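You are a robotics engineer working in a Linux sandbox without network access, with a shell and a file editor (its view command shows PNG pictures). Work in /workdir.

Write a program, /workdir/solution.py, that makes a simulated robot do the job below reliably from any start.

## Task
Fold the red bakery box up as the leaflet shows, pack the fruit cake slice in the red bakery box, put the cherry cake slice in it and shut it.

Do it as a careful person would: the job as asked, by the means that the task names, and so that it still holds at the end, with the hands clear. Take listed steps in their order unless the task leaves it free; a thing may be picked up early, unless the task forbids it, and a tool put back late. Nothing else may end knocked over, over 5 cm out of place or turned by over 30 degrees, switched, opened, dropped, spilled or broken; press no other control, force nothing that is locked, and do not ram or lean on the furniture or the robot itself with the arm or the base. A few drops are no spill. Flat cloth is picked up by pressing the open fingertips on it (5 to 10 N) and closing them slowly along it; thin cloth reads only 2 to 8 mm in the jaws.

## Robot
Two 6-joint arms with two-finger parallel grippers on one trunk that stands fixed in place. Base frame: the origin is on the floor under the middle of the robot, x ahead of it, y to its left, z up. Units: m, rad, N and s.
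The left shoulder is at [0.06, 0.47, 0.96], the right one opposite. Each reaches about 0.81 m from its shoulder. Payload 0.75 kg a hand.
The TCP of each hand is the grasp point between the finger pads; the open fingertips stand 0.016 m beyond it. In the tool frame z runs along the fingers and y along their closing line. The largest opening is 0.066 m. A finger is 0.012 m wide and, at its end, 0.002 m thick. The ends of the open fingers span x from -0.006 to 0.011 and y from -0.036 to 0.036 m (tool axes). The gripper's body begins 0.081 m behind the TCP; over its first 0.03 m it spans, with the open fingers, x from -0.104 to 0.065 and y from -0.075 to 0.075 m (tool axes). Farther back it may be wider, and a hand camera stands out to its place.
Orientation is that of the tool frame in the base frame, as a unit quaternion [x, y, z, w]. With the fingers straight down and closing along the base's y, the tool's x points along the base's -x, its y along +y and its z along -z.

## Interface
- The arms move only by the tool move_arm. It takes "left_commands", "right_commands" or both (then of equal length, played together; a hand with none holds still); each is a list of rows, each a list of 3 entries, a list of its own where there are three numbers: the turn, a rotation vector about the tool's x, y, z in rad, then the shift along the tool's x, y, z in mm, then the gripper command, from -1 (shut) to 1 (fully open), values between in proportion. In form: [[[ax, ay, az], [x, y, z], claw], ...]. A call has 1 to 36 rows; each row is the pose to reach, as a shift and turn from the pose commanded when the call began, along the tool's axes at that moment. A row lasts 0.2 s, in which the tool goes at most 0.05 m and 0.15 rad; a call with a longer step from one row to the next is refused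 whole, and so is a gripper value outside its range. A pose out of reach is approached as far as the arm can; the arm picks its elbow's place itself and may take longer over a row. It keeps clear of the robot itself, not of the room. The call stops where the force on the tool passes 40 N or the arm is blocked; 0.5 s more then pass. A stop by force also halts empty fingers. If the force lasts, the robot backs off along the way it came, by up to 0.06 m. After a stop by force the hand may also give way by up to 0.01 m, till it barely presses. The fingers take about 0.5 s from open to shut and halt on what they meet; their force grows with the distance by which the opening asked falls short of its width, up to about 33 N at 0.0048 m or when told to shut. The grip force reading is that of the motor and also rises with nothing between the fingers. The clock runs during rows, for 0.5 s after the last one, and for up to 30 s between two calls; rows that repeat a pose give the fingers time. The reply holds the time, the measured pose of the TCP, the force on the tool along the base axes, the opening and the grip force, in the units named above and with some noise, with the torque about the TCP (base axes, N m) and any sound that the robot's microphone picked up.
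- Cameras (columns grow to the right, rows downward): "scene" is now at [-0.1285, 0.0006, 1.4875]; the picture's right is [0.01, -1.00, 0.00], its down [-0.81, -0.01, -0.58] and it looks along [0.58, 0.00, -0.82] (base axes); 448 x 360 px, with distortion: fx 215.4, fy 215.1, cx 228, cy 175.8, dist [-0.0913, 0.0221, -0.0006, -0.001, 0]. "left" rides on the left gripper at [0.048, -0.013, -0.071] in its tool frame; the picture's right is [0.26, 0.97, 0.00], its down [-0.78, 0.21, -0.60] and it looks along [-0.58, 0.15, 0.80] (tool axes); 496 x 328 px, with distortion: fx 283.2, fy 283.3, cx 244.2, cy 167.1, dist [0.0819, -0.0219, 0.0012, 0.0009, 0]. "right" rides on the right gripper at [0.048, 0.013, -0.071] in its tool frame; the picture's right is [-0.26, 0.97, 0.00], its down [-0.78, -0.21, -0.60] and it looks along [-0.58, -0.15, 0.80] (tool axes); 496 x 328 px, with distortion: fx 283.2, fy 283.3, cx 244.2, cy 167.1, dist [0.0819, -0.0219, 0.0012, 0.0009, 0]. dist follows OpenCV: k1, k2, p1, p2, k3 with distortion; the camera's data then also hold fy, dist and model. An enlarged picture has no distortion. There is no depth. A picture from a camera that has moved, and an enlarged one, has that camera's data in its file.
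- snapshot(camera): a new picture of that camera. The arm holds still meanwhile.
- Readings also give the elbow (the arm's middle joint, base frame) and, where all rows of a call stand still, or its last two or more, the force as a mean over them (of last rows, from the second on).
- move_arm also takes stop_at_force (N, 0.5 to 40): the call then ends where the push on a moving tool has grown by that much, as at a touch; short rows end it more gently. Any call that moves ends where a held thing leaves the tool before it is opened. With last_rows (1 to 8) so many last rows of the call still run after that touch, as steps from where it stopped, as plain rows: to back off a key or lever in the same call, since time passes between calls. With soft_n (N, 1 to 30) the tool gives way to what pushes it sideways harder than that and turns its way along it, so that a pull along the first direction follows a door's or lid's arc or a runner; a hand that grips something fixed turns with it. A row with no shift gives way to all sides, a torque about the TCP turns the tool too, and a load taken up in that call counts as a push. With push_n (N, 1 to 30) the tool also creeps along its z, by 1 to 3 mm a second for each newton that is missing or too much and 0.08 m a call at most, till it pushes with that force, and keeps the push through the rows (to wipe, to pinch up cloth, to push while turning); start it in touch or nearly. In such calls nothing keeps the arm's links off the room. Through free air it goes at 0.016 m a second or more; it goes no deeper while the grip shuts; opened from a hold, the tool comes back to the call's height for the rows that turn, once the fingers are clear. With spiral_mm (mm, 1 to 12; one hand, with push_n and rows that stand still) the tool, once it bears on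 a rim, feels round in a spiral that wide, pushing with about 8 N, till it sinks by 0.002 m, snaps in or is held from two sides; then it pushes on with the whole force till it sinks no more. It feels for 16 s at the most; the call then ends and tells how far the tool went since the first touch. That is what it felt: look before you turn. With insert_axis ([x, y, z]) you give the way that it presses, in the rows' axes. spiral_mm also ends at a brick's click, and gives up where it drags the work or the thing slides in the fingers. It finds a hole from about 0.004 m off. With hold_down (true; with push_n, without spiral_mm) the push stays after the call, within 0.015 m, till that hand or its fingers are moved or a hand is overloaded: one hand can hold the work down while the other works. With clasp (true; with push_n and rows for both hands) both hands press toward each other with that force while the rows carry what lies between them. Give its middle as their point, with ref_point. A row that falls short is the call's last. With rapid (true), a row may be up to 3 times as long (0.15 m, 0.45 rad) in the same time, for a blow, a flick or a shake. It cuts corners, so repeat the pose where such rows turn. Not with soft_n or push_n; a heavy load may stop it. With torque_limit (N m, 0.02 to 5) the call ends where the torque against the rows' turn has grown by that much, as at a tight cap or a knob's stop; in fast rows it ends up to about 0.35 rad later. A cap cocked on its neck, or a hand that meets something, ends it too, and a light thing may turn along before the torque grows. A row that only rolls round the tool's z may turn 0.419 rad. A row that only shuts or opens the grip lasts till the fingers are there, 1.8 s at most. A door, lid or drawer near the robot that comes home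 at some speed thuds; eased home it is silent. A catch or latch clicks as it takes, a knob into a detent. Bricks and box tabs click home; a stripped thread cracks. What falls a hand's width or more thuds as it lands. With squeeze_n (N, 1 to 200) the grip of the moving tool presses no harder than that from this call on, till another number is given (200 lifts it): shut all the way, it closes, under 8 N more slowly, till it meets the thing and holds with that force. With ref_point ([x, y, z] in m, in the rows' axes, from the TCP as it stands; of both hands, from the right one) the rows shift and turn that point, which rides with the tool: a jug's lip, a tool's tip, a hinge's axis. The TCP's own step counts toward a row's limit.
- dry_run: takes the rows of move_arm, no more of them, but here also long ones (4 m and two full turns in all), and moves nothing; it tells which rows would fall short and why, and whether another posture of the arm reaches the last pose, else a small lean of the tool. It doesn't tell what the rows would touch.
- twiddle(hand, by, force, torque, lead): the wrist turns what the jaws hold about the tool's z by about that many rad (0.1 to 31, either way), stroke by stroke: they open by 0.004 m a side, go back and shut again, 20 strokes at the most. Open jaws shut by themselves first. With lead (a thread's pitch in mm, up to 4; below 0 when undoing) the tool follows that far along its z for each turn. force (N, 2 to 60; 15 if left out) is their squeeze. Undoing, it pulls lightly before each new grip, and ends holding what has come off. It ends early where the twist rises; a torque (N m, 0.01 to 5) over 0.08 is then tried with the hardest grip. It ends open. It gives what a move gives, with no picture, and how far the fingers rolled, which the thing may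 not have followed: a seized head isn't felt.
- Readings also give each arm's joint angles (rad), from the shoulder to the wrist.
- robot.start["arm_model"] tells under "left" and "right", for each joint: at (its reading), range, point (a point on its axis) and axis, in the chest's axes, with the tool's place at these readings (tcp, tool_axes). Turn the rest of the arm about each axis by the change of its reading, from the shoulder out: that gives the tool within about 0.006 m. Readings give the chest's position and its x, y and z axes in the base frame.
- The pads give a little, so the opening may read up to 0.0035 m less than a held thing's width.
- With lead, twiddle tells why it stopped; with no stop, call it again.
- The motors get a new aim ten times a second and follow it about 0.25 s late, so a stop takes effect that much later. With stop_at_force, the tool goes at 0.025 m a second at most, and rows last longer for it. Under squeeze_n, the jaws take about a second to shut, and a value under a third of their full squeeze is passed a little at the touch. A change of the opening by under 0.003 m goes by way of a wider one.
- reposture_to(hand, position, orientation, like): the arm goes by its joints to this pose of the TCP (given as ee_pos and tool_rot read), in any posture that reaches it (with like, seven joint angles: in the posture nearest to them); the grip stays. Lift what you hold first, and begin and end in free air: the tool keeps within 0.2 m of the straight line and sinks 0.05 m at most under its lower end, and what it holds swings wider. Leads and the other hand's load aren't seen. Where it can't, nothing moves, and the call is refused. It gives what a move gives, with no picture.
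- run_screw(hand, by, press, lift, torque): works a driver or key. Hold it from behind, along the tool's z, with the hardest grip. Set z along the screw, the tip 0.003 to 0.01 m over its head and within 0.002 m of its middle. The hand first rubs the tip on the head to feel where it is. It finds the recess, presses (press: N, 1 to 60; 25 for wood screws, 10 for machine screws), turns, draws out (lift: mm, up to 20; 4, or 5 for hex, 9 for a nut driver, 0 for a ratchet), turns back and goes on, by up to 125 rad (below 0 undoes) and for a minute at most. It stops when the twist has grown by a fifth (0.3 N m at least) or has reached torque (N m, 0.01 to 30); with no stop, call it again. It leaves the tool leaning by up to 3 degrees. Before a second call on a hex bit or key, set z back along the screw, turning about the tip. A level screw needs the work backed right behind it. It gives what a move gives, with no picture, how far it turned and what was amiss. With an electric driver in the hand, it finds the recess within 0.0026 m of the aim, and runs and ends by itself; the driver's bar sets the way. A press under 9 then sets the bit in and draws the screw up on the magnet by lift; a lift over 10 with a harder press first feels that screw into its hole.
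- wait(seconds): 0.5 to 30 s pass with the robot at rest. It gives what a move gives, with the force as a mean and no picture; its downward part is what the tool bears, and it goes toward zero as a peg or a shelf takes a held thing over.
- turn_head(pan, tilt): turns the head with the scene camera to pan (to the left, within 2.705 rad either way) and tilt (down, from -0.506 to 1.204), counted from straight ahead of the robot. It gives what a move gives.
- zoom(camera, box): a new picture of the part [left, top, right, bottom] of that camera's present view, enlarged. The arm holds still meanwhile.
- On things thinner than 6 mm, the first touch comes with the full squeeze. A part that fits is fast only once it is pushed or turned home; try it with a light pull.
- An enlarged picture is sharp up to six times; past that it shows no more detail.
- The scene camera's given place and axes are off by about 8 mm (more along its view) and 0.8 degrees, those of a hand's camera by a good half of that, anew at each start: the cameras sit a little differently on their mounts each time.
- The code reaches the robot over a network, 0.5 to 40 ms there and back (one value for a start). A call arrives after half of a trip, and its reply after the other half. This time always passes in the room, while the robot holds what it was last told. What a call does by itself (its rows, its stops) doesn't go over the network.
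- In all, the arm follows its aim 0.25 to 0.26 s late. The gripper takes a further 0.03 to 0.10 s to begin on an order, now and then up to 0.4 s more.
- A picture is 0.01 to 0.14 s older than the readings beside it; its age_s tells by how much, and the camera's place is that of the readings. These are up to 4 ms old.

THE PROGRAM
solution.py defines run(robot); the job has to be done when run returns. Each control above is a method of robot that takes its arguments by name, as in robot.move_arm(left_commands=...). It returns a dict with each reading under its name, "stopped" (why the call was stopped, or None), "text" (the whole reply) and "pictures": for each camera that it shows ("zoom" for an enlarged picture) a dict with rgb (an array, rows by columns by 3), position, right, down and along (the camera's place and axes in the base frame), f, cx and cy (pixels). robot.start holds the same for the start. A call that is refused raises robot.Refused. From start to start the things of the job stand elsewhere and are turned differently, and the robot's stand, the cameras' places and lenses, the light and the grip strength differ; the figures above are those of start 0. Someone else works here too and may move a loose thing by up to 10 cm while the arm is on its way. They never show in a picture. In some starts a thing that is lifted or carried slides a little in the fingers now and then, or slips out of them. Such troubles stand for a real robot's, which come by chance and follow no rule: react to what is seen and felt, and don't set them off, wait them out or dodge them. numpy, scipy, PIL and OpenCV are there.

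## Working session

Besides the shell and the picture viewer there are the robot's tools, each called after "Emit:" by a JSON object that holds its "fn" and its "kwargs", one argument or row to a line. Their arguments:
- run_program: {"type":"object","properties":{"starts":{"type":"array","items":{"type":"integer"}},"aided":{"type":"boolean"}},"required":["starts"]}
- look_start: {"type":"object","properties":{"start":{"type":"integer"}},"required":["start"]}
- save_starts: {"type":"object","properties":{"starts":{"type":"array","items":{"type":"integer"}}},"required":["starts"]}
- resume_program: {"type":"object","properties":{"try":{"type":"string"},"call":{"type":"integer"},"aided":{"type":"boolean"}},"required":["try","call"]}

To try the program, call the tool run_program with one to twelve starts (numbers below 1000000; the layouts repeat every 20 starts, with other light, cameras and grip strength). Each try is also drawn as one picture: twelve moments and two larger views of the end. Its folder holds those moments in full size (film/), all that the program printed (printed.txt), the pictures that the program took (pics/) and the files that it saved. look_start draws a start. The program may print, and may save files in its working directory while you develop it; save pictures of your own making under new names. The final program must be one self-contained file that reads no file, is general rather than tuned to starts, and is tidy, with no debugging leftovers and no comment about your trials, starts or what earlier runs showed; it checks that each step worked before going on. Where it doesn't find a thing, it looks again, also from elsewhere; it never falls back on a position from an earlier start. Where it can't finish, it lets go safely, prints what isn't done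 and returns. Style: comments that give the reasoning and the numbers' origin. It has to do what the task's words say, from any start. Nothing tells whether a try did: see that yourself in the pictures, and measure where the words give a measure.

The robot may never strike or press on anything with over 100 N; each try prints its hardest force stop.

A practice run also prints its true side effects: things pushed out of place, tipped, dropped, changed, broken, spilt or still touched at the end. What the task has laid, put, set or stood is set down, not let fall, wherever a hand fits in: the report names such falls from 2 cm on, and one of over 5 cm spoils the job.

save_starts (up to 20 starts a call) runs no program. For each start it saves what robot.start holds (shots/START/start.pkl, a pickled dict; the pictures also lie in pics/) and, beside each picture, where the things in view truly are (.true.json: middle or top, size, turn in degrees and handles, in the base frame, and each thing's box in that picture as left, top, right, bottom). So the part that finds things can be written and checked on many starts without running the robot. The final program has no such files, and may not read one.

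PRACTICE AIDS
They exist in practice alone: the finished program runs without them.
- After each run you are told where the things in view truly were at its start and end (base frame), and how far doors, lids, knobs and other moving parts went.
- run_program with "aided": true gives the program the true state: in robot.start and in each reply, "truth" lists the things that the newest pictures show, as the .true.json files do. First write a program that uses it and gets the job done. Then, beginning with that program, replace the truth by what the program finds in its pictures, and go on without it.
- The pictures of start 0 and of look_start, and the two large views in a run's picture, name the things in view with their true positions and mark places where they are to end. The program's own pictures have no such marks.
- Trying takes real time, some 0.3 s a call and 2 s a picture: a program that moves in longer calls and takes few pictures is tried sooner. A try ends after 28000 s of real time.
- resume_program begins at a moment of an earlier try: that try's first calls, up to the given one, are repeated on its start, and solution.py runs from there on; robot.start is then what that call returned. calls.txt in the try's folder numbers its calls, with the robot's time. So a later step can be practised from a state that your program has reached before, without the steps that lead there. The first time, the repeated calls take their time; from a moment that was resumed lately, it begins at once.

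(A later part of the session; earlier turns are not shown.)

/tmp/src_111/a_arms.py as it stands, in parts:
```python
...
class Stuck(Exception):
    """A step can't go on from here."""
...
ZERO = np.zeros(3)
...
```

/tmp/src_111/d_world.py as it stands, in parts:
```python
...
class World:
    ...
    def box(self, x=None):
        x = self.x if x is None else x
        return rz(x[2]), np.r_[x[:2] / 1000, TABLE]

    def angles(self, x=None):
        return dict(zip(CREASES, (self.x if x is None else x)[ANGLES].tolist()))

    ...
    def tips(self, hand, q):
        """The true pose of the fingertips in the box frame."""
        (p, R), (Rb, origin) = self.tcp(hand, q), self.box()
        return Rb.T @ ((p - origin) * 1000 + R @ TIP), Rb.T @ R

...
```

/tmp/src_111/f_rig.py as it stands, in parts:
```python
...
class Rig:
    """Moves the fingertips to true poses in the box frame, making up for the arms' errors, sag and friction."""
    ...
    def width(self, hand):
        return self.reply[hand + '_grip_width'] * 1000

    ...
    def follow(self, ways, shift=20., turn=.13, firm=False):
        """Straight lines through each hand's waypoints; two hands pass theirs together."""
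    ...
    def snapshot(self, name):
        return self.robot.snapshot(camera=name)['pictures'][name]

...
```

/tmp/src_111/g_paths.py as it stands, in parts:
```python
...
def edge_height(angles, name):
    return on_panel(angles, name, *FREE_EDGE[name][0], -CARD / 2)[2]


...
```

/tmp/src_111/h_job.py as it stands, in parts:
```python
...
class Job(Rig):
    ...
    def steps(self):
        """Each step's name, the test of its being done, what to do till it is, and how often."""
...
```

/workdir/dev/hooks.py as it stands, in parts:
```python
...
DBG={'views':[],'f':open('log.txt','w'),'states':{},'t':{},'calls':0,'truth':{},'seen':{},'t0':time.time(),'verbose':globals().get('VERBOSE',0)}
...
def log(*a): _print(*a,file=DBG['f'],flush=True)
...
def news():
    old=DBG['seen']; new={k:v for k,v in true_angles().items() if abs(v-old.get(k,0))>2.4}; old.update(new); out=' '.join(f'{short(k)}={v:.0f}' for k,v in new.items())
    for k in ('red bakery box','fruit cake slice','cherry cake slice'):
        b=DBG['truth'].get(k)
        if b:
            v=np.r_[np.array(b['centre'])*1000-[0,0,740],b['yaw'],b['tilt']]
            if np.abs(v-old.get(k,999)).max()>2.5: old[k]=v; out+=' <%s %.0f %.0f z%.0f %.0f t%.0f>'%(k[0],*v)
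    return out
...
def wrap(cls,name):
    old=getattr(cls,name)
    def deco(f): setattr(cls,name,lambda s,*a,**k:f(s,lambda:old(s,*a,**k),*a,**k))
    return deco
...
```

```bash
cd /workdir; sed -n 1,480p src/h_job.py
```

```text
# ------------------------------------------------------------------------------------------------------ the job

# Places (x, y, degrees) where both arms reach the box well for each kind of step; the search begins there.
GOOD_PLACE = {'sideR': (395, 125, 25), 'sideL': (405, 100, 18), 'front': (380, 100, 4), 'lid': (370, 80, 0),
              'pack': (360, 30, 0)}
SQUEEZE = 6  # a slice weighs about a newton, gives by a millimetre for each, and breaks at some 12
TABLE_VIEW = ((200, -520), (860, 640), 4.)  # all of the table that an arm could reach, and the scale to draw it at


class Job(Rig):

    def __init__(self, robot):
        super().__init__(robot)
        self.holder = self.worker = self.board = None  # the options that the hands are at; the board's pose
        self.sprung = {}  # the angle that a side, held upright in the jaws, will spring back to
        self.slices = {}  # the pose and the height of the ground of each slice that has been seen
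        self.fallen = set()  # slices that have slipped out of the jaws
        self.done = set()  # steps that leave nothing to be measured later

    # Finding things

    def begin(self):
        """Finds the flat box and the room, and learns each arm's errors from two views of the box."""
        for hand in HANDS:
            self.calibrate(hand, self.robot.start['pictures'][hand])
        picture = self.robot.start['pictures']['scene']
        for pan in (None, 0, .35, -.35):
            if pan:
                self.take(self.robot.turn_head(pan=pan, tilt=.95))
            if pan is not None:
                picture = self.snapshot('scene')
                self.scene = {k: v for k, v in picture.items() if k != 'rgb'}
            view = TopView(self.world.camera('scene', picture), *TABLE_VIEW)
            self.world.x[BOX], seen, belied = view.find_box(FLAT, np.r_[view.xy.mean((0, 1)), 0], 180)
            if pan is None:
                self.see_room(picture)
                self.park()
            elif seen > .5 and belied < .15:
                break
        else:
            raise Stuck('the flat box is not in view')
        self.look('scene')
        for first, spots in ((True, ((20, 90), (0, -70))), (False, ((60, -20), (-60, -30)))):
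            options = [self.planner.options([h], survey_paths(FLAT, spot), 0) for h, spot in zip(HANDS, spots)]
            try:
                options = self.planner.pair(*options, together=True, least=40)[1]
            except Stuck:
                options = [self.planner.best(options[0] or options[1])]
            self.ready(*options, parked=set(HANDS) - {o.hand for o in options})
            self.check_box()
            for option in options:
                name, shot, q = self.picture(option.hand)
                if first:
                    self.calibrate(name, shot)
                self.world.fit(name, shot, q, 15)
        self.look('scene')
        self.see_room(picture)
        self.done.add('begin')

    def park(self):
        self.ready(parked=HANDS)

    def see_room(self, picture):
        view, blocks = TopView(self.world.camera('scene', picture), *TABLE_VIEW), self.planner.blocks
        known = view.cover(card_polygons(self.world.angles()), self.world.pose)
        board, seen, _ = view.find_board()
        if seen > .4:
            self.board = board
            blocks['board'] = Block(footprint(BOARD, board), BOARD[2] + SLICE[2] * ('packing' not in self.done), 0)
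            known |= view.cover([cuboid((*BOARD[:2], 30))], board)
        self.planner.table = view.find_table(known)
        leaflet = view.find_leaflet(known)
        if leaflet is not None:
            blocks['leaflet'] = Block(leaflet, 300, .25)  # a card on a stand that leans back by 14 degrees

    def find_box(self, span=24, sure=False, or_else=()):
        """Looks for the box near its place, and gives how far off it was.

        `sure` keeps that place unless the picture belies it. `or_else` are other states that the box may be in."""
        world, picture = self.world, self.picture('scene', 85)
        pose, angles = world.pose, world.angles()
        view = TopView(world.camera(*picture), pose[:2] - 360, pose[:2] + 420, 2.5)

        if 'cherry' in self.done and not sure:  # a lid that won't stay shut springs back to one of these
            or_else = [*or_else, bent(angles, **SHUT)] + [bent(angles, back=back, lid=lid, flap=60) for back, lid in (
                (23, 15), (36, 30), (48, 44), (32, 46), (28, 68))]

        def rated(state):
            found, seen, belied = view.find_box(state, pose, span)
            here, there = [view.card[view.cover(card_polygons(state), at)] for at in (pose, found)]
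            if sure and (here < 0).mean() < belied + .06 or seen < .2:
                found, there = pose, here
            return there.sum() - 100 * (state is not angles), state, found

        _, state, found = max(map(rated, (angles, *or_else)), key=lambda rating: rating[0])
        world.expect({name: angle for name, angle in state.items() if angle != angles[name]}, 8)
        change = pose_change(relative(pose, found))
        if change > 8:
            world.x[BOX] = found
            world.box_may_have_moved(6)
            self.goal.clear()
        if change or not sure:
            world.fit(*picture)
        return change

    def check_box(self):
        if self.find_box(sure=True) > 15:
            raise Displaced('the box has been moved')

    def clear_view(self, panels, states):
        """A scene picture of these panels in any of these states. A hand that hides them is taken away."""
        points = np.vstack([outline(state)[edges_of(panels)] for state in states])
        for option in (self.worker, self.holder, None):
            picture = self.picture('scene')
            at = project(self.world.camera_in_box(*picture), points)
            if sample(robot_mask(picture[1]['rgb']), at[None], 0).mean() < .15:
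                break
            if option is not self.worker:
                self.let_go()
            self.ready(parked=[option.hand] if option else HANDS)
        return picture

    def measure(self, creases, expected, loose=False):
        """Measures the creases that a step has bent. `loose` says that no hand held the box meanwhile."""
        if self.sprung:
            self.let_go()
        world, before = self.world, self.world.angles()
        # Any panel that stands may have been nudged.
        world.P[ANGLES, ANGLES] += np.diag([4. * (before[name] > 20) for name in CREASES])
        world.box_may_have_moved(4)
        world.expect({n: a for n, a in expected.items() if a != before[n]}, 5)
        pictures = [self.picture(self.worker.hand)] if self.worker else []
        pictures.insert(0, self.clear_view(moved_by(creases), (before, expected)))
        self.find_box(sure=not loose, or_else=[before])
        world.fit(*pictures[0], 20, moved_by(creases))
        best = best_angles([world.camera_in_box(*picture) for picture in pictures], before, expected, creases)
        world.expect({n: best[n] for c in creases for n in (('top', 'inner') if c == 'roll' else (c,))}, 4)
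        if 'lock' in self.done:
            best = best_angles([world.camera_in_box(*pictures[0])], best, best, ('front', 'roll'))
            if best['front'] < 68:
                self.done, self.clicks = self.done ^ {'lock', 'lock lost'}, 0
                world.expect(bent({}, front=best['front'], roll=105), 6)
                world.expect(dict.fromkeys(SIDES + FRONT_EARS, 82), 5)
        for picture in pictures:
            world.fit(*picture, 12)

    def in_box(self, pose):
        return relative(self.world.pose, pose)

    def find_slice(self, kind, near):
        """Looks for a slice near a place, then on all of the table, then from a hand's camera."""
        world = self.world
        for source in ('near', 'all', 'right', 'left'):
            if source in HANDS:
                try:
                    paths = survey_paths(world.angles(), self.in_box(np.r_[near, 0])[:2])
                    self.ready(self.planner.best(self.planner.options([source], paths, 0)), parked=[OTHER[source]])
                except Stuck:
                    continue
                camera = world.camera(source, self.snapshot(source), self.q[source])
            else:
                camera = world.camera('scene', self.zoom(near, 50 if source == 'near' else 130))
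            view = TopView(camera, *(TABLE_VIEW[:2] if source == 'all' else (near - 160, near + 160)), 2.5, 25)
            evidence, pose, z = view.cake(kind) * (outside(self.planner.table, view.xy) < 20), np.r_[near, 0], BOARD[2]
            walls = view.cover(card_polygons(world.angles(), SIDES + ('front',) + family('lid')), world.pose)
            evidence[walls & (evidence < 0)] = 0  # a slice may lie half hidden behind them
            for span, step in ((90, 10), (6, 3)):
                pose, seen, belied = view.search(evidence, [cuboid(SLICE, z)], pose, span, step)
                z = self.ground(pose)
            if seen > .4 and belied < .45:
                for _ in range(2):  # colour alone can be off by more than one fit's reach
                    pose = fit_slice(camera, pose, z)[0]
                self.slices[kind] = pose, z
                self.planner.blocks[kind] = Block(footprint(SLICE, pose), z + SLICE[2], 0)
                return self.slices[kind]
        raise Stuck(f'the {kind} cake slice is not in view')

    def ground(self, pose):
        if self.board is not None and outside(footprint(BOARD, self.board), pose) < 0:
            return BOARD[2]
        return CARD * (outside(RIMS['floor'], self.in_box(pose)) < 0)

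    # Holding and moving the box

    def bear(self, option, press):
        """Presses on the box's floor till the reading shows it; gives the force that had to be asked for."""
        hand, asked = option.hand, press
        for _ in range(3):
            self.follow({hand: [option.ways[2]._replace(force=-UP * asked)]})
            missing = press - self.borne(hand)
            if missing < 3:
                break
            asked += min(1.2 * missing, 10)
        self.touched(hand, CARD)
        return asked

    def feel(self, hand, way, z):
        """Lowers the fingertips in small steps from where they should touch something at height z, till they do."""
        free = self.borne(hand)
        for depth in 1.8 * np.arange(1, 6):
            self.follow({hand: [way._replace(p=way.p - UP * depth, force=ZERO)]}, 5)
            if self.borne(hand) > max(free, 3) + 3:
                break
        self.touched(hand, z, opening(way.claw))

    def let_go(self):
        holder, self.holder = self.holder, None
        if holder:
            self.follow({holder.hand: holder.ways[2::-1]})
        self.world.expect(self.sprung, 3)
        self.sprung = {}

    def move_box(self, option):
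        hand, ways, world = option.hand, option.ways, self.world
        self.let_go()
        self.ready(option, parked=[OTHER[hand]])
        self.check_box()
        self.look(hand)
        self.do(option, 1, 2)
        slid, force = ways[2].touch[0] == 'table', ZERO
        if slid:
            force = -UP * self.bear(option, 15) + unit(ways[5].p - ways[2].p) * 5
        else:
            self.grip(hand, -1)
        p0, R0 = self.tips(hand)
        self.follow({hand: [way._replace(force=force) for way in ways[3:6]]}, 12, .08)
        p1, R1 = self.tips(hand)
        self.do(option, 6, None)
        turn = 0 if slid else rotvec(R1 @ R0.T)[2]
        world.x[BOX] += np.r_[(rz(world.pose[2]) @ (p1 - rz(turn) @ p0))[:2], turn]
        world.box_may_have_moved(8)
        self.goal.clear()
        self.find_box()
        self.look(hand)

    def places(self, good_place, rim):
        """Places with room for the box and a free way to them, those near the good one first."""
        planner, here, angles = self.planner, self.world.pose, self.world.angles()
        now, tried = outline(angles)[::2], []
        least = min(5, planner.room(here, now) - 3)
        turns = rad(np.arange(-20, 61, 6)) if standing_walls(angles) else [here[2]]
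        grid = np.array(list(product(range(310, 480, 10), range(0, 240, 10), turns)))
        for pose in grid[np.argsort(pose_change(grid - [*good_place[:2], rad(good_place[2])]))]:
            if (all(pose_change(pose - other) > 19 for other in tried) and planner.room(pose, rim) > 10
                    and all(planner.room(here + (pose - here) * t, now) > least for t in (.2, .4, .6, .8))):
                tried.append(pose)
                yield pose

    def arrange(self, choose, states, good_place, good=3.):
        """choose() gives a cost and the hands' options. Where these are poor, the box is moved to a better place."""
        world, planner, rim = self.world, self.planner, np.vstack([outline(state)[::2] for state in states])

        def rate(pose):
            kept, world.x[BOX] = world.pose, pose
            try:
                return choose()
            except Stuck:
                return np.inf, None
            finally:
                world.x[BOX] = kept

        for moves in range(4):
            here = world.pose
            cost, options = rate(here)
            cost = cost if planner.room(here, rim) > 3 else np.inf
            if cost < good + moves:
                return options
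            least, lead = cost - .7, None
            for count, pose in enumerate(islice(self.places(GOOD_PLACE[good_place], rim), 30)):
                there = rate(pose)[0]
                if there < least:
                    paths = move_paths(world.angles(), relative(here, pose))
                    try:
                        lead = planner.best(planner.options(HANDS, paths, .5))
                    except Stuck:
                        continue
                    least = there
                if lead and least < good - .3 + .12 * max(0, count - 6):
                    break
            if lead is None:
                break
            self.move_box(lead)
        options = rate(world.pose)[1]
        if options is None:
            raise Stuck('there is no place for the box at which the hands reach it')
        return options

    def prepare(self, paths, good_place, press=15., spots=FLOOR_SPOTS, walls=None, good=3., upto=None):
        """Chooses a working hand and a holding one, holds the box and brings the worker to its first waypoint."""
        planner, paths, here = self.planner, list(paths), self.world.pose
        states = [way.angles for way in paths[0][1][:upto]]
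        states = [states[0], states[len(states) // 2], states[-3], states[-1]]
        if walls is None:  # a pull on a side wall can spring the lock, while jaws on the front wall keep it shut
            walls = ('front',) if 'lock' in self.done else standing_walls(states[0])
        if 'fruit' in self.done:
            spots = ()
        paths, holds = Paths(paths), Paths(hold_paths(spots, states, walls))

        def choose():
            workers, old = planner.options(HANDS, paths), self.holder
            holders = planner.options({OTHER[option.hand] for option in workers}, holds, 0)
            if old and np.array_equal(self.world.pose, here) and (
                    old.ways[2].touch[0] in walls or any(norm(old.ways[2].p[:2] - xy) < 1 for _, xy in spots)):
                staying = old.ways[:2] + [old.ways[2]._replace(angles=state) for state in states]
                holders = planner.options([old.hand], [(-1., staying)], 0) + holders
            return planner.pair(workers, holders, upto=upto)

        worker, holder = self.arrange(choose, states, good_place, good)
        self.worker = worker
        if self.holder and holder.ways[1] is self.holder.ways[1]:
            self.ready(worker)
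        else:
            self.let_go()
            self.ready(worker, holder)
            self.check_box()
            self.look(worker.hand, holder.hand)
            self.do(holder, 1, 2)
            self.holder = holder
            if holder.ways[2].touch[0] == 'table':
                self.bear(holder, press)
            else:
                self.grip(holder.hand, -1)
                self.follow({holder.hand: [holder.ways[2]._replace(force=-UP * 8)]})
                self.sprung = {name: self.world.angles()[name] for name in SIDES if name in holder.ways[2].touch}
                self.world.expect(dict.fromkeys(self.sprung, 90), 2)
            self.world.box_may_have_moved(3)
        self.look(worker.hand)
        return worker

    def prepare_alone(self, make_paths, good_place, good=3.):
        """The same for one hand, with the other parked. The paths may depend on where the box is."""
        def choose():
            option = self.planner.best(self.planner.options(HANDS, make_paths(), .5))
            return option.cost, option

        worker = self.worker = self.arrange(choose, [self.world.angles()], good_place, good)
        self.let_go()
        self.ready(worker, parked=[OTHER[worker.hand]])
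        self.check_box()
        return worker

    # Folding

    def pry(self, name):
        """Gives a flat side its first bend; True if a fingertip now gets under its edge."""
        angles = self.world.angles()
        if edge_height(angles, name) > 8:
            return True
        paths = Paths(pry_paths(angles, name))
        option = self.prepare_alone(lambda: paths, name)
        hand, (first, last) = option.hand, option.ways[3:5]
        self.look(hand)
        self.do(option, 1, 2)
        self.look(hand)
        self.do(option, 2, 3)
        self.do(option, 3, 4)
        # The rear tip stands on the table. The hand leans on till the pin takes the load over, which shows in the
        # torque (15 N that move by 65 mm make 1 N m) or in the rear tip's rising.
        d, readings = np.array(FREE_EDGE[name][1]), []
        for t in np.linspace(0, 1, 15)[2:]:
            p, R = blend(first, last, t)
            self.follow({hand: [first._replace(p=p, R=R, force=last.force)]}, firm=True)
            p, R = self.tips(hand)
            readings.append([self.world.box()[0] @ np.cross(d, UP) @ self.reply[hand + '_torque'],
                             p[2] - R[2, 1] * np.sign(R[:, 1] @ d) * self.width(hand) / 2])
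            if (readings[-1] - np.min(readings[-3:], 0) > [.5, .4]).any():
                break
        # The pin's friction bears some 14 N of squeeze, but only once it has all of the load.
        self.grip(hand, option.ways[5].claw, squeeze_n=7)
        self.do(option, 5, 6, firm=True)
        self.grip(hand, option.ways[5].claw, squeeze_n=14)
        self.do(option, 6, 8, firm=True)
        self.wait(3)
        held = self.width(hand) > 44  # the side is 51 mm wide
        self.do(option, 8, None)
        self.grip(hand, self.claw[hand], squeeze_n=200)
        self.measure((name,), bent(angles, **{name: 10 if held else 3}), loose=True)
        return held or edge_height(self.world.angles(), name) > 5

    def wedge(self, name, paths, good_place):
        """Holds the box by its floor, and brings the other hand down beside a panel's edge."""
        d = np.array(FREE_EDGE[name][1])
        spots = [(cost + abs(y) / 60, d[:2] * x + d[1::-1] * y)
                 for cost, x in ((1, 50), (.2, 30), (0, 0), (0, -30)) for y in (0, 30, -30)]
        option = self.prepare(paths, good_place, 17, spots, ())
        self.do(option, 1, 2)
        self.look(option.hand)
        return option

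    def raise_side(self, name):
        if self.pry(name):
            angles = self.world.angles()
            option = self.wedge(name, side_paths(angles, name), name)
            self.do(option, 2, -5, shift=12)
            self.wait(6)  # a crease takes some seconds to set
            self.do(option, -5, None)
            self.measure((name,), bent(angles, **{name: 86}))

    def fold_ear(self, name):
        angles, side, locked = self.world.angles(), PANELS[name].parent, 'lock' in self.done
        if locked:
            option = self.prepare(ear_paths(angles, name), 'lid')
        else:  # a side that isn't held upright gives way first, and then the ear digs into the floor
            option = self.prepare(ear_paths(bent(angles, **{side: 90}), name), 'front', spots=(), walls=(side,))
        self.do(option, 1, 2)
        self.do(option, 2, -2)
        self.wait(5)
        self.follow({option.hand: option.ways[5:-3][::-1] + option.ways[-2:]})
        rest = .6 * option.ways[-3].angles[name] - 4
        self.measure((name,) if locked else (side, name), bent(angles, **{name: rest}))

    def raise_front(self):
        angles = self.world.angles()
        if edge_height(angles, 'inner') < 6:
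            option = self.wedge('inner', lift_paths(angles), 'front')
            self.do(option, 2, -2, shift=12)
            self.wait(2)
            self.do(option, -2, None)
            return self.measure(('front', 'roll'), bent(angles, front=4, roll=4))
        option = self.wedge('inner', front_paths(angles), 'front')
        creasing = angle_of(angles, 'roll') < 35
        if creasing:
            self.do(option, 2, 13, shift=12)
            self.do(option, 13, 15)
            self.wait(4)
        self.do(option, 15 if creasing else 2, -4, shift=12)
        self.wait(3)
        self.do(option, -4, None)
        self.measure(('front', 'roll'), bent(angles, front=48, roll=max(50, angle_of(angles, 'roll'))))

    def roll_front(self):
        """Rolls the front wall's inner layer over the ears, and rocks it so that the tabs find their slots."""
        option = self.prepare(roll_paths(self.world.angles()), 'front')
        hand, rolling, home = option.hand, option.ways[2:-2], option.ways[-3]._replace(claw=-1)
        self.do(option, 1, 2)
        self.world.expect(bent({}, front=52, roll=100), 6)  # how it springs back if the tabs don't take
        self.follow({hand: rolling[:-4]}, 10)
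        for way in rolling[-4:]:
            for _ in range(3):  # jaws that squeeze stick to the card, so they sink and close by turns
                for claw in (max(way.claw, claw_for(self.width(hand) + 3)), way.claw):
                    self.follow({hand: [way._replace(claw=claw)]}, 8)
                if self.width(hand) < opening(way.claw) + 4:
                    break
        self.grip(hand, -1)
        for lean in (2, 4, 5, 6):  # leaning the shut jaws against the wall shears the inner layer down
            if self.clicks < 2:
                with suppress(Stuck):
                    self.follow({hand: [home._replace(R=rx(rad(angle)) @ home.R) for angle in (7, 7, -lean, -lean)]})
        self.follow({hand: [home]})
        self.do(option, -2, None)
        self.let_go()
        if self.clicks < 2:
            self.wait(3)
            self.measure(('front', 'roll'), self.world.angles())

    def lock_front(self):
        """The front wall is rolled till it stays up, and pressed on its top till both tabs have clicked home."""
        if self.world.angles()['front'] < 38:
            return self.raise_front()
        if self.world.angles()['front'] < 80 or self.clicks < 2:
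            self.roll_front()
        if self.world.angles()['front'] < 80 and self.clicks < 2:
            return
        self.world.expect(dict(front=90, top=80, inner=100, **dict.fromkeys(SIDES + FRONT_EARS, 89.5)), .7)
        paths = Paths(seat_paths(self.world.angles()))
        option = self.prepare_alone(lambda: paths, 'front')
        for i in (1, 2):
            self.look(option.hand)
            self.do(option, i, i + 1)
        for push in (16, 22, 26):
            self.follow({option.hand: [option.ways[2]._replace(force=-UP * push)]})
            if self.clicks >= 2:
                break
        self.do(option, 3, None)
        if self.clicks >= 2 or len(self.planner.failed) > 2:  # a wall that stands so much is fast, heard or not
            self.world.expect(dict(top=85, inner=95), .7)
            self.done = self.done - {'lock lost'} | {'lock'}
        self.measure(('front',), self.world.angles())

    def raise_back(self):
```

```bash
cd /workdir; sed -n 686,782p src/h_job.py; cat dev/e_call.py; cat dev/build.sh; cat dev/hooks.py 2>/dev/null | head -120
```

```text
        self.world.expect(SHUT, 5)

    # The order of work

    def steps(self):
        """Each step's name, the test of its being done, what to do till it is, and how often."""
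        def over(**least):
            return lambda: all(self.world.angles()[name] > angle for name, angle in least.items())

        def noted(name):
            return lambda: name in self.done

        def shut():
            angles = self.world.angles()
            return angles['back'] > 80 and angles['back'] + angles['lid'] > 174

        yield 'finding the box', noted('begin'), self.begin, 3
        for name in SIDES[::1 if self.world.pose[2] > .3 else -1]:  # the side that is easier to reach comes first
            yield f'raising {name}', over(**{name: 68}), partial(self.raise_side, name), 14
        for name in FRONT_EARS:
            yield f'folding {name}', over(**{name: 60}), partial(self.fold_ear, name), 4
        yield 'raising the front wall', over(front=38, top=17), self.raise_front, 14
        yield 'locking the front wall', noted('lock'), self.lock_front, 7
        for name in BACK_EARS:
            yield f'folding {name}', over(**{name: 60}), partial(self.fold_ear, name), 4
        yield 'raising the back wall', over(back=25), self.raise_back, 4
        yield 'creasing the lid', noted('lean'), self.lean_lid, 3
        for name in WINGS:
            yield f'folding {name}', noted(name), partial(self.fold_wing, name), 7
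        yield 'folding the flap', over(flap=35), self.fold_flap, 5
        for kind in ('fruit', 'cherry'):
            yield f'packing the {kind} cake slice', noted(kind), partial(self.pack, kind), 7
        yield 'shutting the box', shut, self.shut, 5

    def clear_hands(self):
        """Lets go of everything, backs each hand out along its fingers and parks it."""
        self.holder = self.worker = None
        self.let_go()
        for hand in HANDS:
            p, R = self.tips(hand)
            claw = max(self.claw[hand], claw_for(24)) if self.width(hand) > 1 else self.claw[hand]
            if p[2] < 200:
                self.goal.pop(hand, None)
                with suppress(Stuck):
                    self.follow({hand: [Way(p - R[:, 2] * away, R, claw, None) for away in (2, 4, 50)]})
        try:
            self.park()
        except Stuck:  # no way is known to be free: straight up is the likeliest
            lines = {h: joint_line(h, [q, q - [0, .3, 0, 0, 0, 0]]) for h, q in self.q.items()}
            self.play({h: [(q, self.claw[h], ZERO) for q in line] for h, line in lines.items()})
            self.park()

    def recover(self):
        """After an upset nothing is taken on trust: the box, its loose creases and the room are seen afresh."""
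        self.clear_hands()
        if 'begin' not in self.done:
            return
        self.world.box_may_have_moved(6)
        self.find_box(48)
        angles = self.world.angles()
        if 'lock' in self.done:
            groups = [LID] + [(name,) for name in (WINGS if angles['back'] > 25 else BACK_EARS)]
        else:
            groups = [(name,) for name in SIDES + FRONT_EARS] + [('front', 'roll')]
        for creases in groups:
            self.measure(creases, self.world.angles())
        self.see_room(self.snapshot('scene'))

    def work(self, name, finished, action, tries):
        self.planner.failed, reason = [], 'it did not take'
        for _ in range(tries):
            if finished() and 'lock lost' not in self.done:
                return
            try:
                (self.lock_front if 'lock lost' in self.done else action)()
            except Stuck as trouble:
                reason = str(trouble)
                print(f'{name}: {reason}')
                self.recover()
            if self.worker:
                self.planner.failed.append(self.worker)
        if not finished() or 'lock lost' in self.done:
            raise Stuck(reason)


def run(robot):
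    job = Job(robot)
    steps = job.steps()
    for name, *step in steps:
        try:
            job.work(name, *step)
        except (Stuck, robot.Refused) as trouble:
            with suppress(Stuck, robot.Refused):
                job.clear_hands()
            print(f'Not done: {name} ({trouble}); nor', ', '.join(later[0] for later in steps) or 'anything else')
            return
        print('Done:', name)
LIMIT=5000
TRIES=globals().get('TRIES',1 if 'RESUME' in globals() else 10)
@wrap(Rig,'follow')
def _(s,call,ways,*a,**k):
    v=DBG['verbose']; DBG['verbose']=0
    try: call()
    finally:
        DBG['verbose']=v
        if v:
            s.snapshot('scene')
            if 'RESUME' in globals(): cv2.imwrite(f"s_{DBG['calls']}.jpg",s.zoom(s.world.pose[:2]+[30,50],70)['rgb'][...,::-1])
            log(f"#{DBG['calls']-1}",news(),*[f"{h[0]}{w[-1].p.round().astype(int)}>{(s.tips(h)[0]-w[-1].p).round().astype(int)}" for h,w in ways.items()])
@wrap(Job,'wait')
def _(s,call,t):
    call(); s.snapshot('scene')
    if s.worker: trace(s,'wait',s.worker.hand)
def test(s): steps(s,verbose=())
cd /workdir; if [ $# = 0 ]; then cat src/[a-h]_*.py > solution.py; else cat src/[a-h]_*.py dev/hooks.py "$@" > solution.py; fi; python -m py_compile solution.py


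# DEV HOOKS
import time, pickle, traceback
np.set_printoptions(precision=1,suppress=True,linewidth=200)
DBG={'views':[],'f':open('log.txt','w'),'states':{},'t':{},'calls':0,'truth':{},'seen':{},'t0':time.time(),'verbose':globals().get('VERBOSE',0)}
TRUE={'sideR':'right side','sideL':'left side','front earR':'right front ear','front earL':'left front ear','back earR':'right back ear','back earL':'left back ear','front':'front wall','top':'wall top','inner':'inner wall','back':'back wall','lid':'lid','wingR':'right lid wing','wingL':'left lid wing','flap':'lid flap'}
_print=print
def log(*a): _print(*a,file=DBG['f'],flush=True)
def print(*a): _print(*[str(x)[:90] for x in a]); log('>>',*a)
def short(n): return n.replace('front ear','fe').replace('back ear','be')
def true_angles(): return {n:DBG['truth']['red bakery box '+v]['now'] for n,v in TRUE.items() if 'red bakery box '+v in DBG['truth']}
def news():
    old=DBG['seen']; new={k:v for k,v in true_angles().items() if abs(v-old.get(k,0))>2.4}; old.update(new); out=' '.join(f'{short(k)}={v:.0f}' for k,v in new.items())
    for k in ('red bakery box','fruit cake slice','cherry cake slice'):
        b=DBG['truth'].get(k)
        if b:
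            v=np.r_[np.array(b['centre'])*1000-[0,0,740],b['yaw'],b['tilt']]
            if np.abs(v-old.get(k,999)).max()>2.5: old[k]=v; out+=' <%s %.0f %.0f z%.0f %.0f t%.0f>'%(k[0],*v)
    return out
def describe(o):
    R=o.ways[1].R; return f"{o.hand[0]}{o.cost:.1f}/g{min(o.gap,99):.0f}/az{np.degrees(np.arctan2(R[1,2],R[0,2])):.0f}t{tilt_of(R):.0f}{o.ways[min(2,len(o.ways)-1)].p.round().astype(int).tolist()}".replace(' ','')
def snap(s):
    d={k:v for k,v in s.__dict__.items() if k not in('robot','reply','world','planner','holder','worker')}
    d.update(w=s.world.__dict__,blocks={k:tuple(v) for k,v in s.planner.blocks.items()},table=s.planner.table,holder=s.holder and (s.holder.cost,s.holder.hand,[tuple(x) for x in s.holder.ways]),step=DBG.get('step',0),dbg=(DBG['calls'],DBG['truth']))
    DBG['states'][DBG['calls']]=pickle.dumps(d)
def restore(robot,blob):
    d=pickle.loads(blob); s=Job.__new__(Job); s.world=World(); s.world.__dict__.update(d.pop('w')); s.planner=Planner(s.world); s.planner.blocks={k:Block(*v) for k,v in d.pop('blocks').items()}; s.planner.table=d.pop('table'); DBG['step']=d.pop('step'); DBG['calls'],DBG['truth']=d.pop('dbg')
    s.sprung={}; s.laden=False; s.fallen=set(); s.__dict__.update(d); s.holder=s.holder and Option(*s.holder[:2],[Way(*x) for x in s.holder[2]],None,None); s.worker=None; s.robot=robot; s.reply=robot.start
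    if 'left_ee_pos' not in s.reply: s.wait(.5)
    return s
class Timed:
    def __init__(s,r): s.r=r; s.start=r.start; s.Refused=r.Refused; s.note(r.start)
    def note(s,o): DBG['truth'].update({t['name']:t for t in o.get('truth') or []})
    def __getattr__(s,n):
        def f(**k):
            t=time.time(); o=getattr(s.r,n)(**k); DBG['calls']+=1; e=DBG['t'].setdefault(n,[0,0]); e[0]+=1; e[1]+=time.time()-t; s.note(o)
            for l in o.get('text','').split('\n'):
                if l.startswith(('heard','stopped')) or 'out of reach' in l: log('!!',DBG['calls'],l[:110])
            if time.time()-DBG['t0']>globals().get('LIMIT',3000): raise TimeoutError
            return o
        return f
def wrap(cls,name):
    old=getattr(cls,name)
    def deco(f): setattr(cls,name,lambda s,*a,**k:f(s,lambda:old(s,*a,**k),*a,**k))
    return deco
def trace(s,tag,h): log(f"#{DBG['calls']}",tag,news(),f"{h[0]}{s.tips(h)[0].round().astype(int)} F{np.round(s.reply[h+'_ft_force']).astype(int)} w{s.width(h):.1f}")
@wrap(Rig,'follow')
def _(s,call,ways,*a,**k):
    call()
    if DBG['verbose']:
        for h,w in ways.items(): trace(s,f'to{w[-1].p.round().astype(int)}',h)
@wrap(Rig,'grip')
def _(s,call,h,*a,**k):
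    call()
    if DBG['verbose']: trace(s,'grip',h)
@wrap(Job,'arrange')
def _(s,call,*a):
    snap(s); t=time.time(); c=DBG['calls']; o=call(); log(f"#{c} plan",*map(describe,o if isinstance(o,tuple) else [o]),f'{time.time()-t:.0f}s'); return o
@wrap(Job,'move_box')
def _(s,call,o):
    goal=s.world.pose; goal=np.r_[placed(o.ways[-1].carried,goal)[:2],goal[2]+o.ways[-1].carried[2]]; call(); log(f"#{DBG['calls']} moved",describe(o),(goal*[1,1,57.3]).round(),(s.world.pose*[1,1,57.3]).round(),news())
@wrap(Job,'measure')
def _(s,call,creases,expected,**k):
    x,P=s.world.x.copy(),s.world.P.copy(); n=len(DBG['views']); b=s.world.angles(); call(); a,t=s.world.angles(),true_angles(); DBG.setdefault('measures',[]).append((DBG['calls'],creases,expected,b,None,n,len(DBG['views']),t))
    log(f"#{DBG['calls']} t{s.reply['time_s']:.0f} measured",*[f"{short(c)} {a[c]:.0f}({t.get(c,np.nan):.0f})" for c in CREASES if c in creases or abs(a[c]-t.get(c,a[c]))>6 or 'roll' in creases and c in('top','inner')],(s.world.pose*[1,1,57.3]).round(),news())
@wrap(Job,'find_slice')
def _(s,call,kind,near):
    o=call(); log(f"#{DBG['calls']}",kind,(o[0]*[1,1,57.3]).round(),o[1],news()); return o
_fit_slice=fit_slice
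def fit_slice(c,pose,z):
    o=_fit_slice(c,pose,z); DBG['views'].append((DBG['calls'],'slice',c,(pose,z),None,None,dict(DBG['truth']),None))
    if DBG['verbose']>1: log('slice fit',relative(pose,o[0])*[1,1,57.3],round(float(o[1]),2))
    return o
def draw(c,ang,sc=1.5):
    im=cv2.resize(c['rgb'],None,fx=sc,fy=sc,interpolation=cv2.INTER_CUBIC); P=edge_points(ang,c['position'])[0]; v=~hidden(ang,c['position'],P)&((P-c['position'])@c['along']>20)
    for u in (project(c,P[v])+.5)*sc-.5:
        if np.abs(u).max()<5000: cv2.circle(im,(int(round(u[0])),int(round(u[1]))),1,(0,255,0),-1)
    return im
@wrap(World,'fit')
def _(w,call,name,c,q,*a):
    DBG['views'].append((DBG['calls'],name,{**c,'rgb':cv2.imencode('.jpg',c['rgb'],[1,96])[1]},q,w.x.copy(),w.P.astype(np.float32),dict(DBG['truth']),dict(w.mount))); call()
    cv2.imwrite(f"v{DBG['calls']:03d}_{len(DBG['views'])%10}{name}.jpg",draw(w.camera_in_box(name,c,q),w.angles())[...,::-1])
def shot(s,tag,k=45): cv2.imwrite(f's_{tag}.jpg',s.zoom(s.world.pose[:2],k)['rgb'][...,::-1])
def steps(s,last=None,verbose=()):
    for i,(name,fin,act,tries) in enumerate(s.steps()):
        def action(): snap(s); act()
        step=(fin,action,min(tries,globals().get("TRIES",3)))
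        if i<DBG.get('step',0): continue
        DBG['step']=i; old=DBG['verbose']; DBG['verbose']=old or any(v in name for v in verbose); s.work(name,*step); DBG['verbose']=old; log(f"== {name} #{DBG['calls']} t{s.reply['time_s']:.0f} real {time.time()-DBG['t0']:.0f}")
        if last and last in name: break
def run(robot):
    import base64
    robot=Timed(robot); s=DBG['job']=restore(robot,base64.b64decode(RESUME[min(RESUME,key=lambda t:abs(t-robot.start['time_s']))])) if 'RESUME' in globals() else Job(robot)
    try: test(s)
    except Stuck as e: log('STUCK',e)
    except Exception: log(traceback.format_exc()[-500:])
    finally:
        snap(s); pickle.dump((DBG['views'],DBG.get('measures')),open('views.pkl','wb')); pickle.dump(DBG['states'],open('states.pkl','wb')); log('END',round(time.time()-DBG['t0']),s.reply['time_s'],{k:(v[0],round(v[1])) for k,v in DBG['t'].items()},news())
_best_angles=best_angles
def best_angles(cameras,before,expected,creases):
    o=_best_angles(cameras,before,expected,creases)
    if creases==('back','lid') and expected['back']>80: t=true_angles(); log('swing check',[(round(o[k]),round(t.get(k,-1))) for k in creases])
    return o
```

```bash
cd /workdir; d=$(ls -d runs/112*128*); echo $d; cut -c1-330 $d/printed.txt | head -12; grep -n "stopped" $d/calls.txt | cut -c1-260 | head -5; sed -n 1,2p $d/calls.txt | cut -c1-200; cat dev/e_step.py; sed -n 1,147p src/d_world.py
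```

```text
runs/112_start128
Done: finding the box
Done: raising sideR
Done: raising sideL
Done: folding front earR
Done: folding front earL
raising the front wall: stopped in row 5 (right hand): the force on the tool passed its limit at 40 N (the readings are from after the stop); the commanded pose is now the measured one
raising the front wall: stopped in row 6 (right hand): the force on the tool passed its limit at 40 N (the readings are from after the stop); the commanded pose is now the measured one
raising the front wall: stopped in row 5 (right hand): the force on the tool passed its limit at 40 N (the readings are from after the stop); the commanded pose is now the measured one
raising the front wall: stopped in row 6 (right hand): the force on the tool passed its limit at 40 N (the readings are from after the stop); the commanded pose is now the measured one
raising the front wall: stopped in row 5 (right hand): the force on the tool passed its limit at 45 N (the readings are from after the stop); the commanded pose is now the measured one
raising the front wall: stopped in row 5 (right hand): the force on the tool passed its limit at 47 N (the readings are from after the stop); the commanded pose is now the measured one
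raising the front wall: stopped in row 5 (right hand): the force on the tool passed its limit at 46 N (the readings are from after the stop); the commanded pose is now the measured one
1 2.3 s move_arm
2 2.4 s snapshot
LIMIT=1500
TRIES=1
_follow=Rig.follow
def follow(s,ways,*a,**k):
    if not DBG['verbose']: return _follow(s,ways,*a,**k)
    v=DBG['verbose']
    for step in zip(*ways.values()):
        DBG['verbose']=0; _follow(s,{h:[w] for h,w in zip(ways,step)},*a,**k); DBG['verbose']=v; s.snapshot('scene')
        cv2.imwrite(f"s_{DBG['calls']}.jpg",s.zoom(s.world.pose[:2]+[30,50],70)['rgb'][...,::-1])
        log(f"#{DBG['calls']-1}",news(),*[f"{h[0]}{w.p.round().astype(int)}>{(s.tips(h)[0]-w.p).round().astype(int)}" for h,w in zip(ways,step)])
Rig.follow=follow
def test(s): steps(s,verbose=('shutting',))
# --------------------------------------------------------------------------------------------------- the filter

# The state: the box's pose, its creases, the scene camera's shift and turn, and for each arm its joints' offsets
# (6), a shift and turn of the whole (6), the joints' give under load (4) and a shift and turn that fade as the arm
# moves on (6). The spreads follow the stated errors: 8 mm and 0.8 degrees, and some mm and 2 to 6 degrees.
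BOX, ANGLES, SCENE = slice(0, 3), slice(3, 17), slice(17, 23)
ARM = {'left': slice(23, 45), 'right': slice(45, 67)}
ARM_SPREAD = np.r_[.015, .02, .025, [.045] * 3, 9, 9, 7, [.008] * 3, .002, .004, .02, .02, [1.5] * 3, [.009] * 3]
SPREAD = np.r_[18, 18, .06, [.3] * 14, [7] * 3, [.011] * 3, ARM_SPREAD, ARM_SPREAD]


class World:
    """A Kalman filter for where the box, its panels, the fingertips and the cameras truly are."""

    def __init__(self):
        self.x, self.P, self.mount = np.zeros(len(SPREAD)), np.diag(SPREAD ** 2), {}

    @property
    def pose(self):
        return self.x[BOX].copy()

    def box(self, x=None):
        x = self.x if x is None else x
        return rz(x[2]), np.r_[x[:2] / 1000, TABLE]

    def angles(self, x=None):
        return dict(zip(CREASES, (self.x if x is None else x)[ANGLES].tolist()))

    def expect(self, angles, spread):
        for name, angle in angles.items():
            i = ANGLES.start + CREASES.index(name)
            self.P[i, :] = self.P[:, i] = 0
            self.x[i], self.P[i, i] = angle, spread ** 2

    def box_may_have_moved(self, mm):
        self.P[BOX, BOX] += np.diag([mm, mm, mm / 160]) ** 2

    def arm_moved(self, hand, way):
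        i, kept = np.arange(ARM[hand].stop - 6, ARM[hand].stop), np.exp(-way / 1.5)
        self.x[i] *= kept
        self.P[i, :] *= kept
        self.P[:, i] *= kept
        self.P[i, i] += (1 - kept ** 2) * ARM_SPREAD[-6:] ** 2

    def tcp(self, hand, q, x=None):
        """The true pose of the TCP at these joint readings."""
        a = (self.x if x is None else x)[ARM[hand]]
        load = gravity(hand, q)[1:5] - [5, 3, 0, 0]  # counted from a middling posture
        p, R = forward(hand, q + a[:6] + np.r_[0, a[12:16] * load, 0])
        return p + (a[6:9] + a[16:19]) / 1000, rotation(a[9:12] + a[19:22]) @ R

    def tips(self, hand, q):
        """The true pose of the fingertips in the box frame."""
        (p, R), (Rb, origin) = self.tcp(hand, q), self.box()
        return Rb.T @ ((p - origin) * 1000 + R @ TIP), Rb.T @ R

    def rough_joints(self, hand, p, R):
        """Joint readings for any number of fingertip poses in the box frame, without the give under load."""
        a, (Rb, origin) = self.x[ARM[hand]], self.box()
        p = origin + ((p - R @ TIP) @ Rb.T - a[6:9] - a[16:19]) / 1000
        return inverse(hand, p, rotation(-a[9:12] - a[19:22]) @ Rb @ R) - a[:6]

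    def joints(self, hand, p, R, near):
        """The joint readings at which the fingertips truly have this pose in the box frame."""
        q, (Rb, origin) = self.rough_joints(hand, p, R), self.box()
        q = q if np.abs(q - near).max() < 1.5 else near
        p, R, lever = origin + Rb @ (p - R @ TIP) / 1000, Rb @ R, np.array([1, 1, 1, .2, .2, .2])
        for _ in range(8):
            at, turned = self.tcp(hand, q)
            error = np.r_[p - at, rotvec(R @ turned.T)] * lever
            if np.abs(error).max() < 1e-4:
                break
            J = jacobian(hand, q) * lever[:, None]
            q = q + np.clip(np.linalg.solve(J.T @ J + 1e-6 * np.eye(6), J.T @ error), -.3, .3)
        if np.abs(error).max() > 2e-3 or (q < Q_LOW + .02).any() or (q > Q_HIGH - .02).any() or q[2] < .3:
            raise Stuck(f'the {hand} hand does not reach')
        return q

    def camera(self, name, picture, q=None, x=None):
        """A picture's camera with its true place and axes in the base frame."""
        if name == 'scene':
            error = (self.x if x is None else x)[SCENE]
            return nudged(picture, error[:3] / 1000, error[3:])
        p, R = self.tcp(name, q, x)
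        return carried({**picture, **self.mount[name]}, R, p + R @ self.mount[name]['position'] / 1000)

    def camera_in_box(self, name, picture, q=None, x=None):
        return seen_from(self.camera(name, picture, q, x), *self.box(x))

    def derivatives(self, function, *parts):
        """The derivatives of a function of the state by the parts of the state that it depends on."""
        now, steps = function(self.x), np.diag(.01 * np.sqrt(np.diag(self.P)))
        H = np.zeros((len(now), len(self.x)))
        for j in np.r_[parts]:
            H[:, j] = (function(self.x + steps[j]) - now) / steps[j, j]
        return H

    def felt(self, hand, q, point, z):
        """Takes in that a point of the tool touches something z over the table, unless that is hard to believe."""
        def height(x):
            p, R = self.tcp(hand, q, x)
            return (p[2:] - TABLE) * 1000 + R[2] @ point

        H, error = self.derivatives(height, ARM[hand])[0], z - height(self.x)[0]
        variance = H @ self.P @ H + .7 ** 2
        if abs(error) < 3 * np.sqrt(variance) + 2:
            gain = self.P @ H / variance
            self.x, self.P = self.x + gain * error, self.P - np.outer(gain, gain) * variance

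    def fit(self, name, picture, q, reach=8, without=()):
        """Takes in the card's edges in a picture, looking at least `reach` pixels from where they are due."""
        r, g, b = smooth(picture['rgb'], .7).transpose(2, 0, 1)
        redness, robot = r - (g + b) / 2, robot_mask(picture['rgb'])
        first = self.camera_in_box(name, picture, q)

        def shown(x):  # all that one picture can tell: the camera's pose in the box frame, and the creases
            camera = self.camera_in_box(name, picture, q, x)
            return np.r_[camera['position'], 100 * rotvec(axes_of(camera) @ axes_of(first).T), x[ANGLES]]

        H = self.derivatives(shown, BOX, SCENE if name == 'scene' else ARM[name])
        H[6:, ANGLES] = np.eye(len(CREASES))
        root = np.linalg.cholesky(H @ self.P @ H.T + 1e-6 * np.eye(len(H)))
        gain, z = self.P @ H.T @ np.linalg.inv(root).T, np.zeros(len(H))
        # The less sure the camera's pose, the farther the edges may be from their places.
        drift = root[:3] / norm(first['position']) + np.cross(root[3:6].T / 100, first['along']).T
        reach = int(np.clip(1.5 * first['f'] * norm(axes_of(first)[:, :2].T @ drift) + 4, reach, 35))
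        for pixels in [reach] + [n for n in (25, 15, 8, 5, 3, 3) if n < reach]:
            x = self.x + gain @ z
            camera = self.camera_in_box(name, picture, q, x)
            i, found, across, face = find_card_edges(camera, self.angles(x), redness, robot, pixels, without)
            if len(i) < 8:
                return

            def misses(d):
                moved, angles = nudged(camera, d[:3], d[3:6] / 100), dict(zip(CREASES, x[ANGLES] + d[6:]))
                points = edge_points(angles, moved['position'], EDGES[i], face)[0]
                return ((project(moved, points) - found) * across).sum(1)

            residuals = misses(np.zeros(len(z)))
            J = np.column_stack([(misses(e * .02) - residuals) / .02 for e in np.eye(len(z))]) @ root
            # Neighbouring samples share their errors, so each counts a quarter.
            step, information = robust_step(J, residuals, z, np.maximum(.8, pixels / 2 * .8 ** np.arange(8)), .25)
            z = z + step
        self.x = self.x + gain @ z
        self.P = self.P - gain @ (np.eye(len(z)) - np.linalg.inv(information)) @ gain.T
```

```bash
cd /workdir; cat > dev/e_lift.py <<'EOF'
LIMIT=1500
TRIES=2
_do=Rig.do
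def do(s,option,first,last,**pace):
    if DBG.get('lift') and (first,last)==(2,-2):
        h=option.hand; ws=option.ways
        def one(w,tag):
            try: s.follow({h:[w]},12)
            finally:
                F=s.world.box()[0].T@np.array(s.reply[h+'_ft_force'])
                p,R=s.tips(h); ahead=R[:,1]*np.sign(R[1,1])
                log(f"#{DBG['calls']}",tag,'rear aim',(w.p-ahead*25).round(1),'err',(p-w.p).round(1),'F',F.round(),'T',np.round(s.reply[h+'_torque'],1),f'w{s.width(h):.1f}',news())
                cv2.imwrite(f"s_{DBG['calls']}.jpg",s.snapshot(h)['rgb'][...,::-1])
        one(ws[1],'w1'); one(ws[2]._replace(force=ZERO),'w2 free'); one(ws[2],'w2')
        for t in (.25,.5,.75,1):
            one(ws[2]._replace(p=ws[2].p+(ws[3].p-ws[2].p)*t,force=ws[2].force+(ws[3].force-ws[2].force)*t),f'slide{t}')
        for i in range(4,len(ws)-2): one(ws[i],f'w{i}')
    else: _do(s,option,first,last,**pace)
Rig.do=do
@wrap(Job,'raise_front')
def _(s,call):
    DBG['lift']=edge_height(s.world.angles(),'inner')<6
    if not DBG['lift']: raise Stuck('lifted')
    try: call()
    finally: DBG['lift']=0
def test(s): steps(s,last='raising the front',verbose=())
EOF
sh dev/build.sh dev/e_lift.py
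```

```text
(no output)
```

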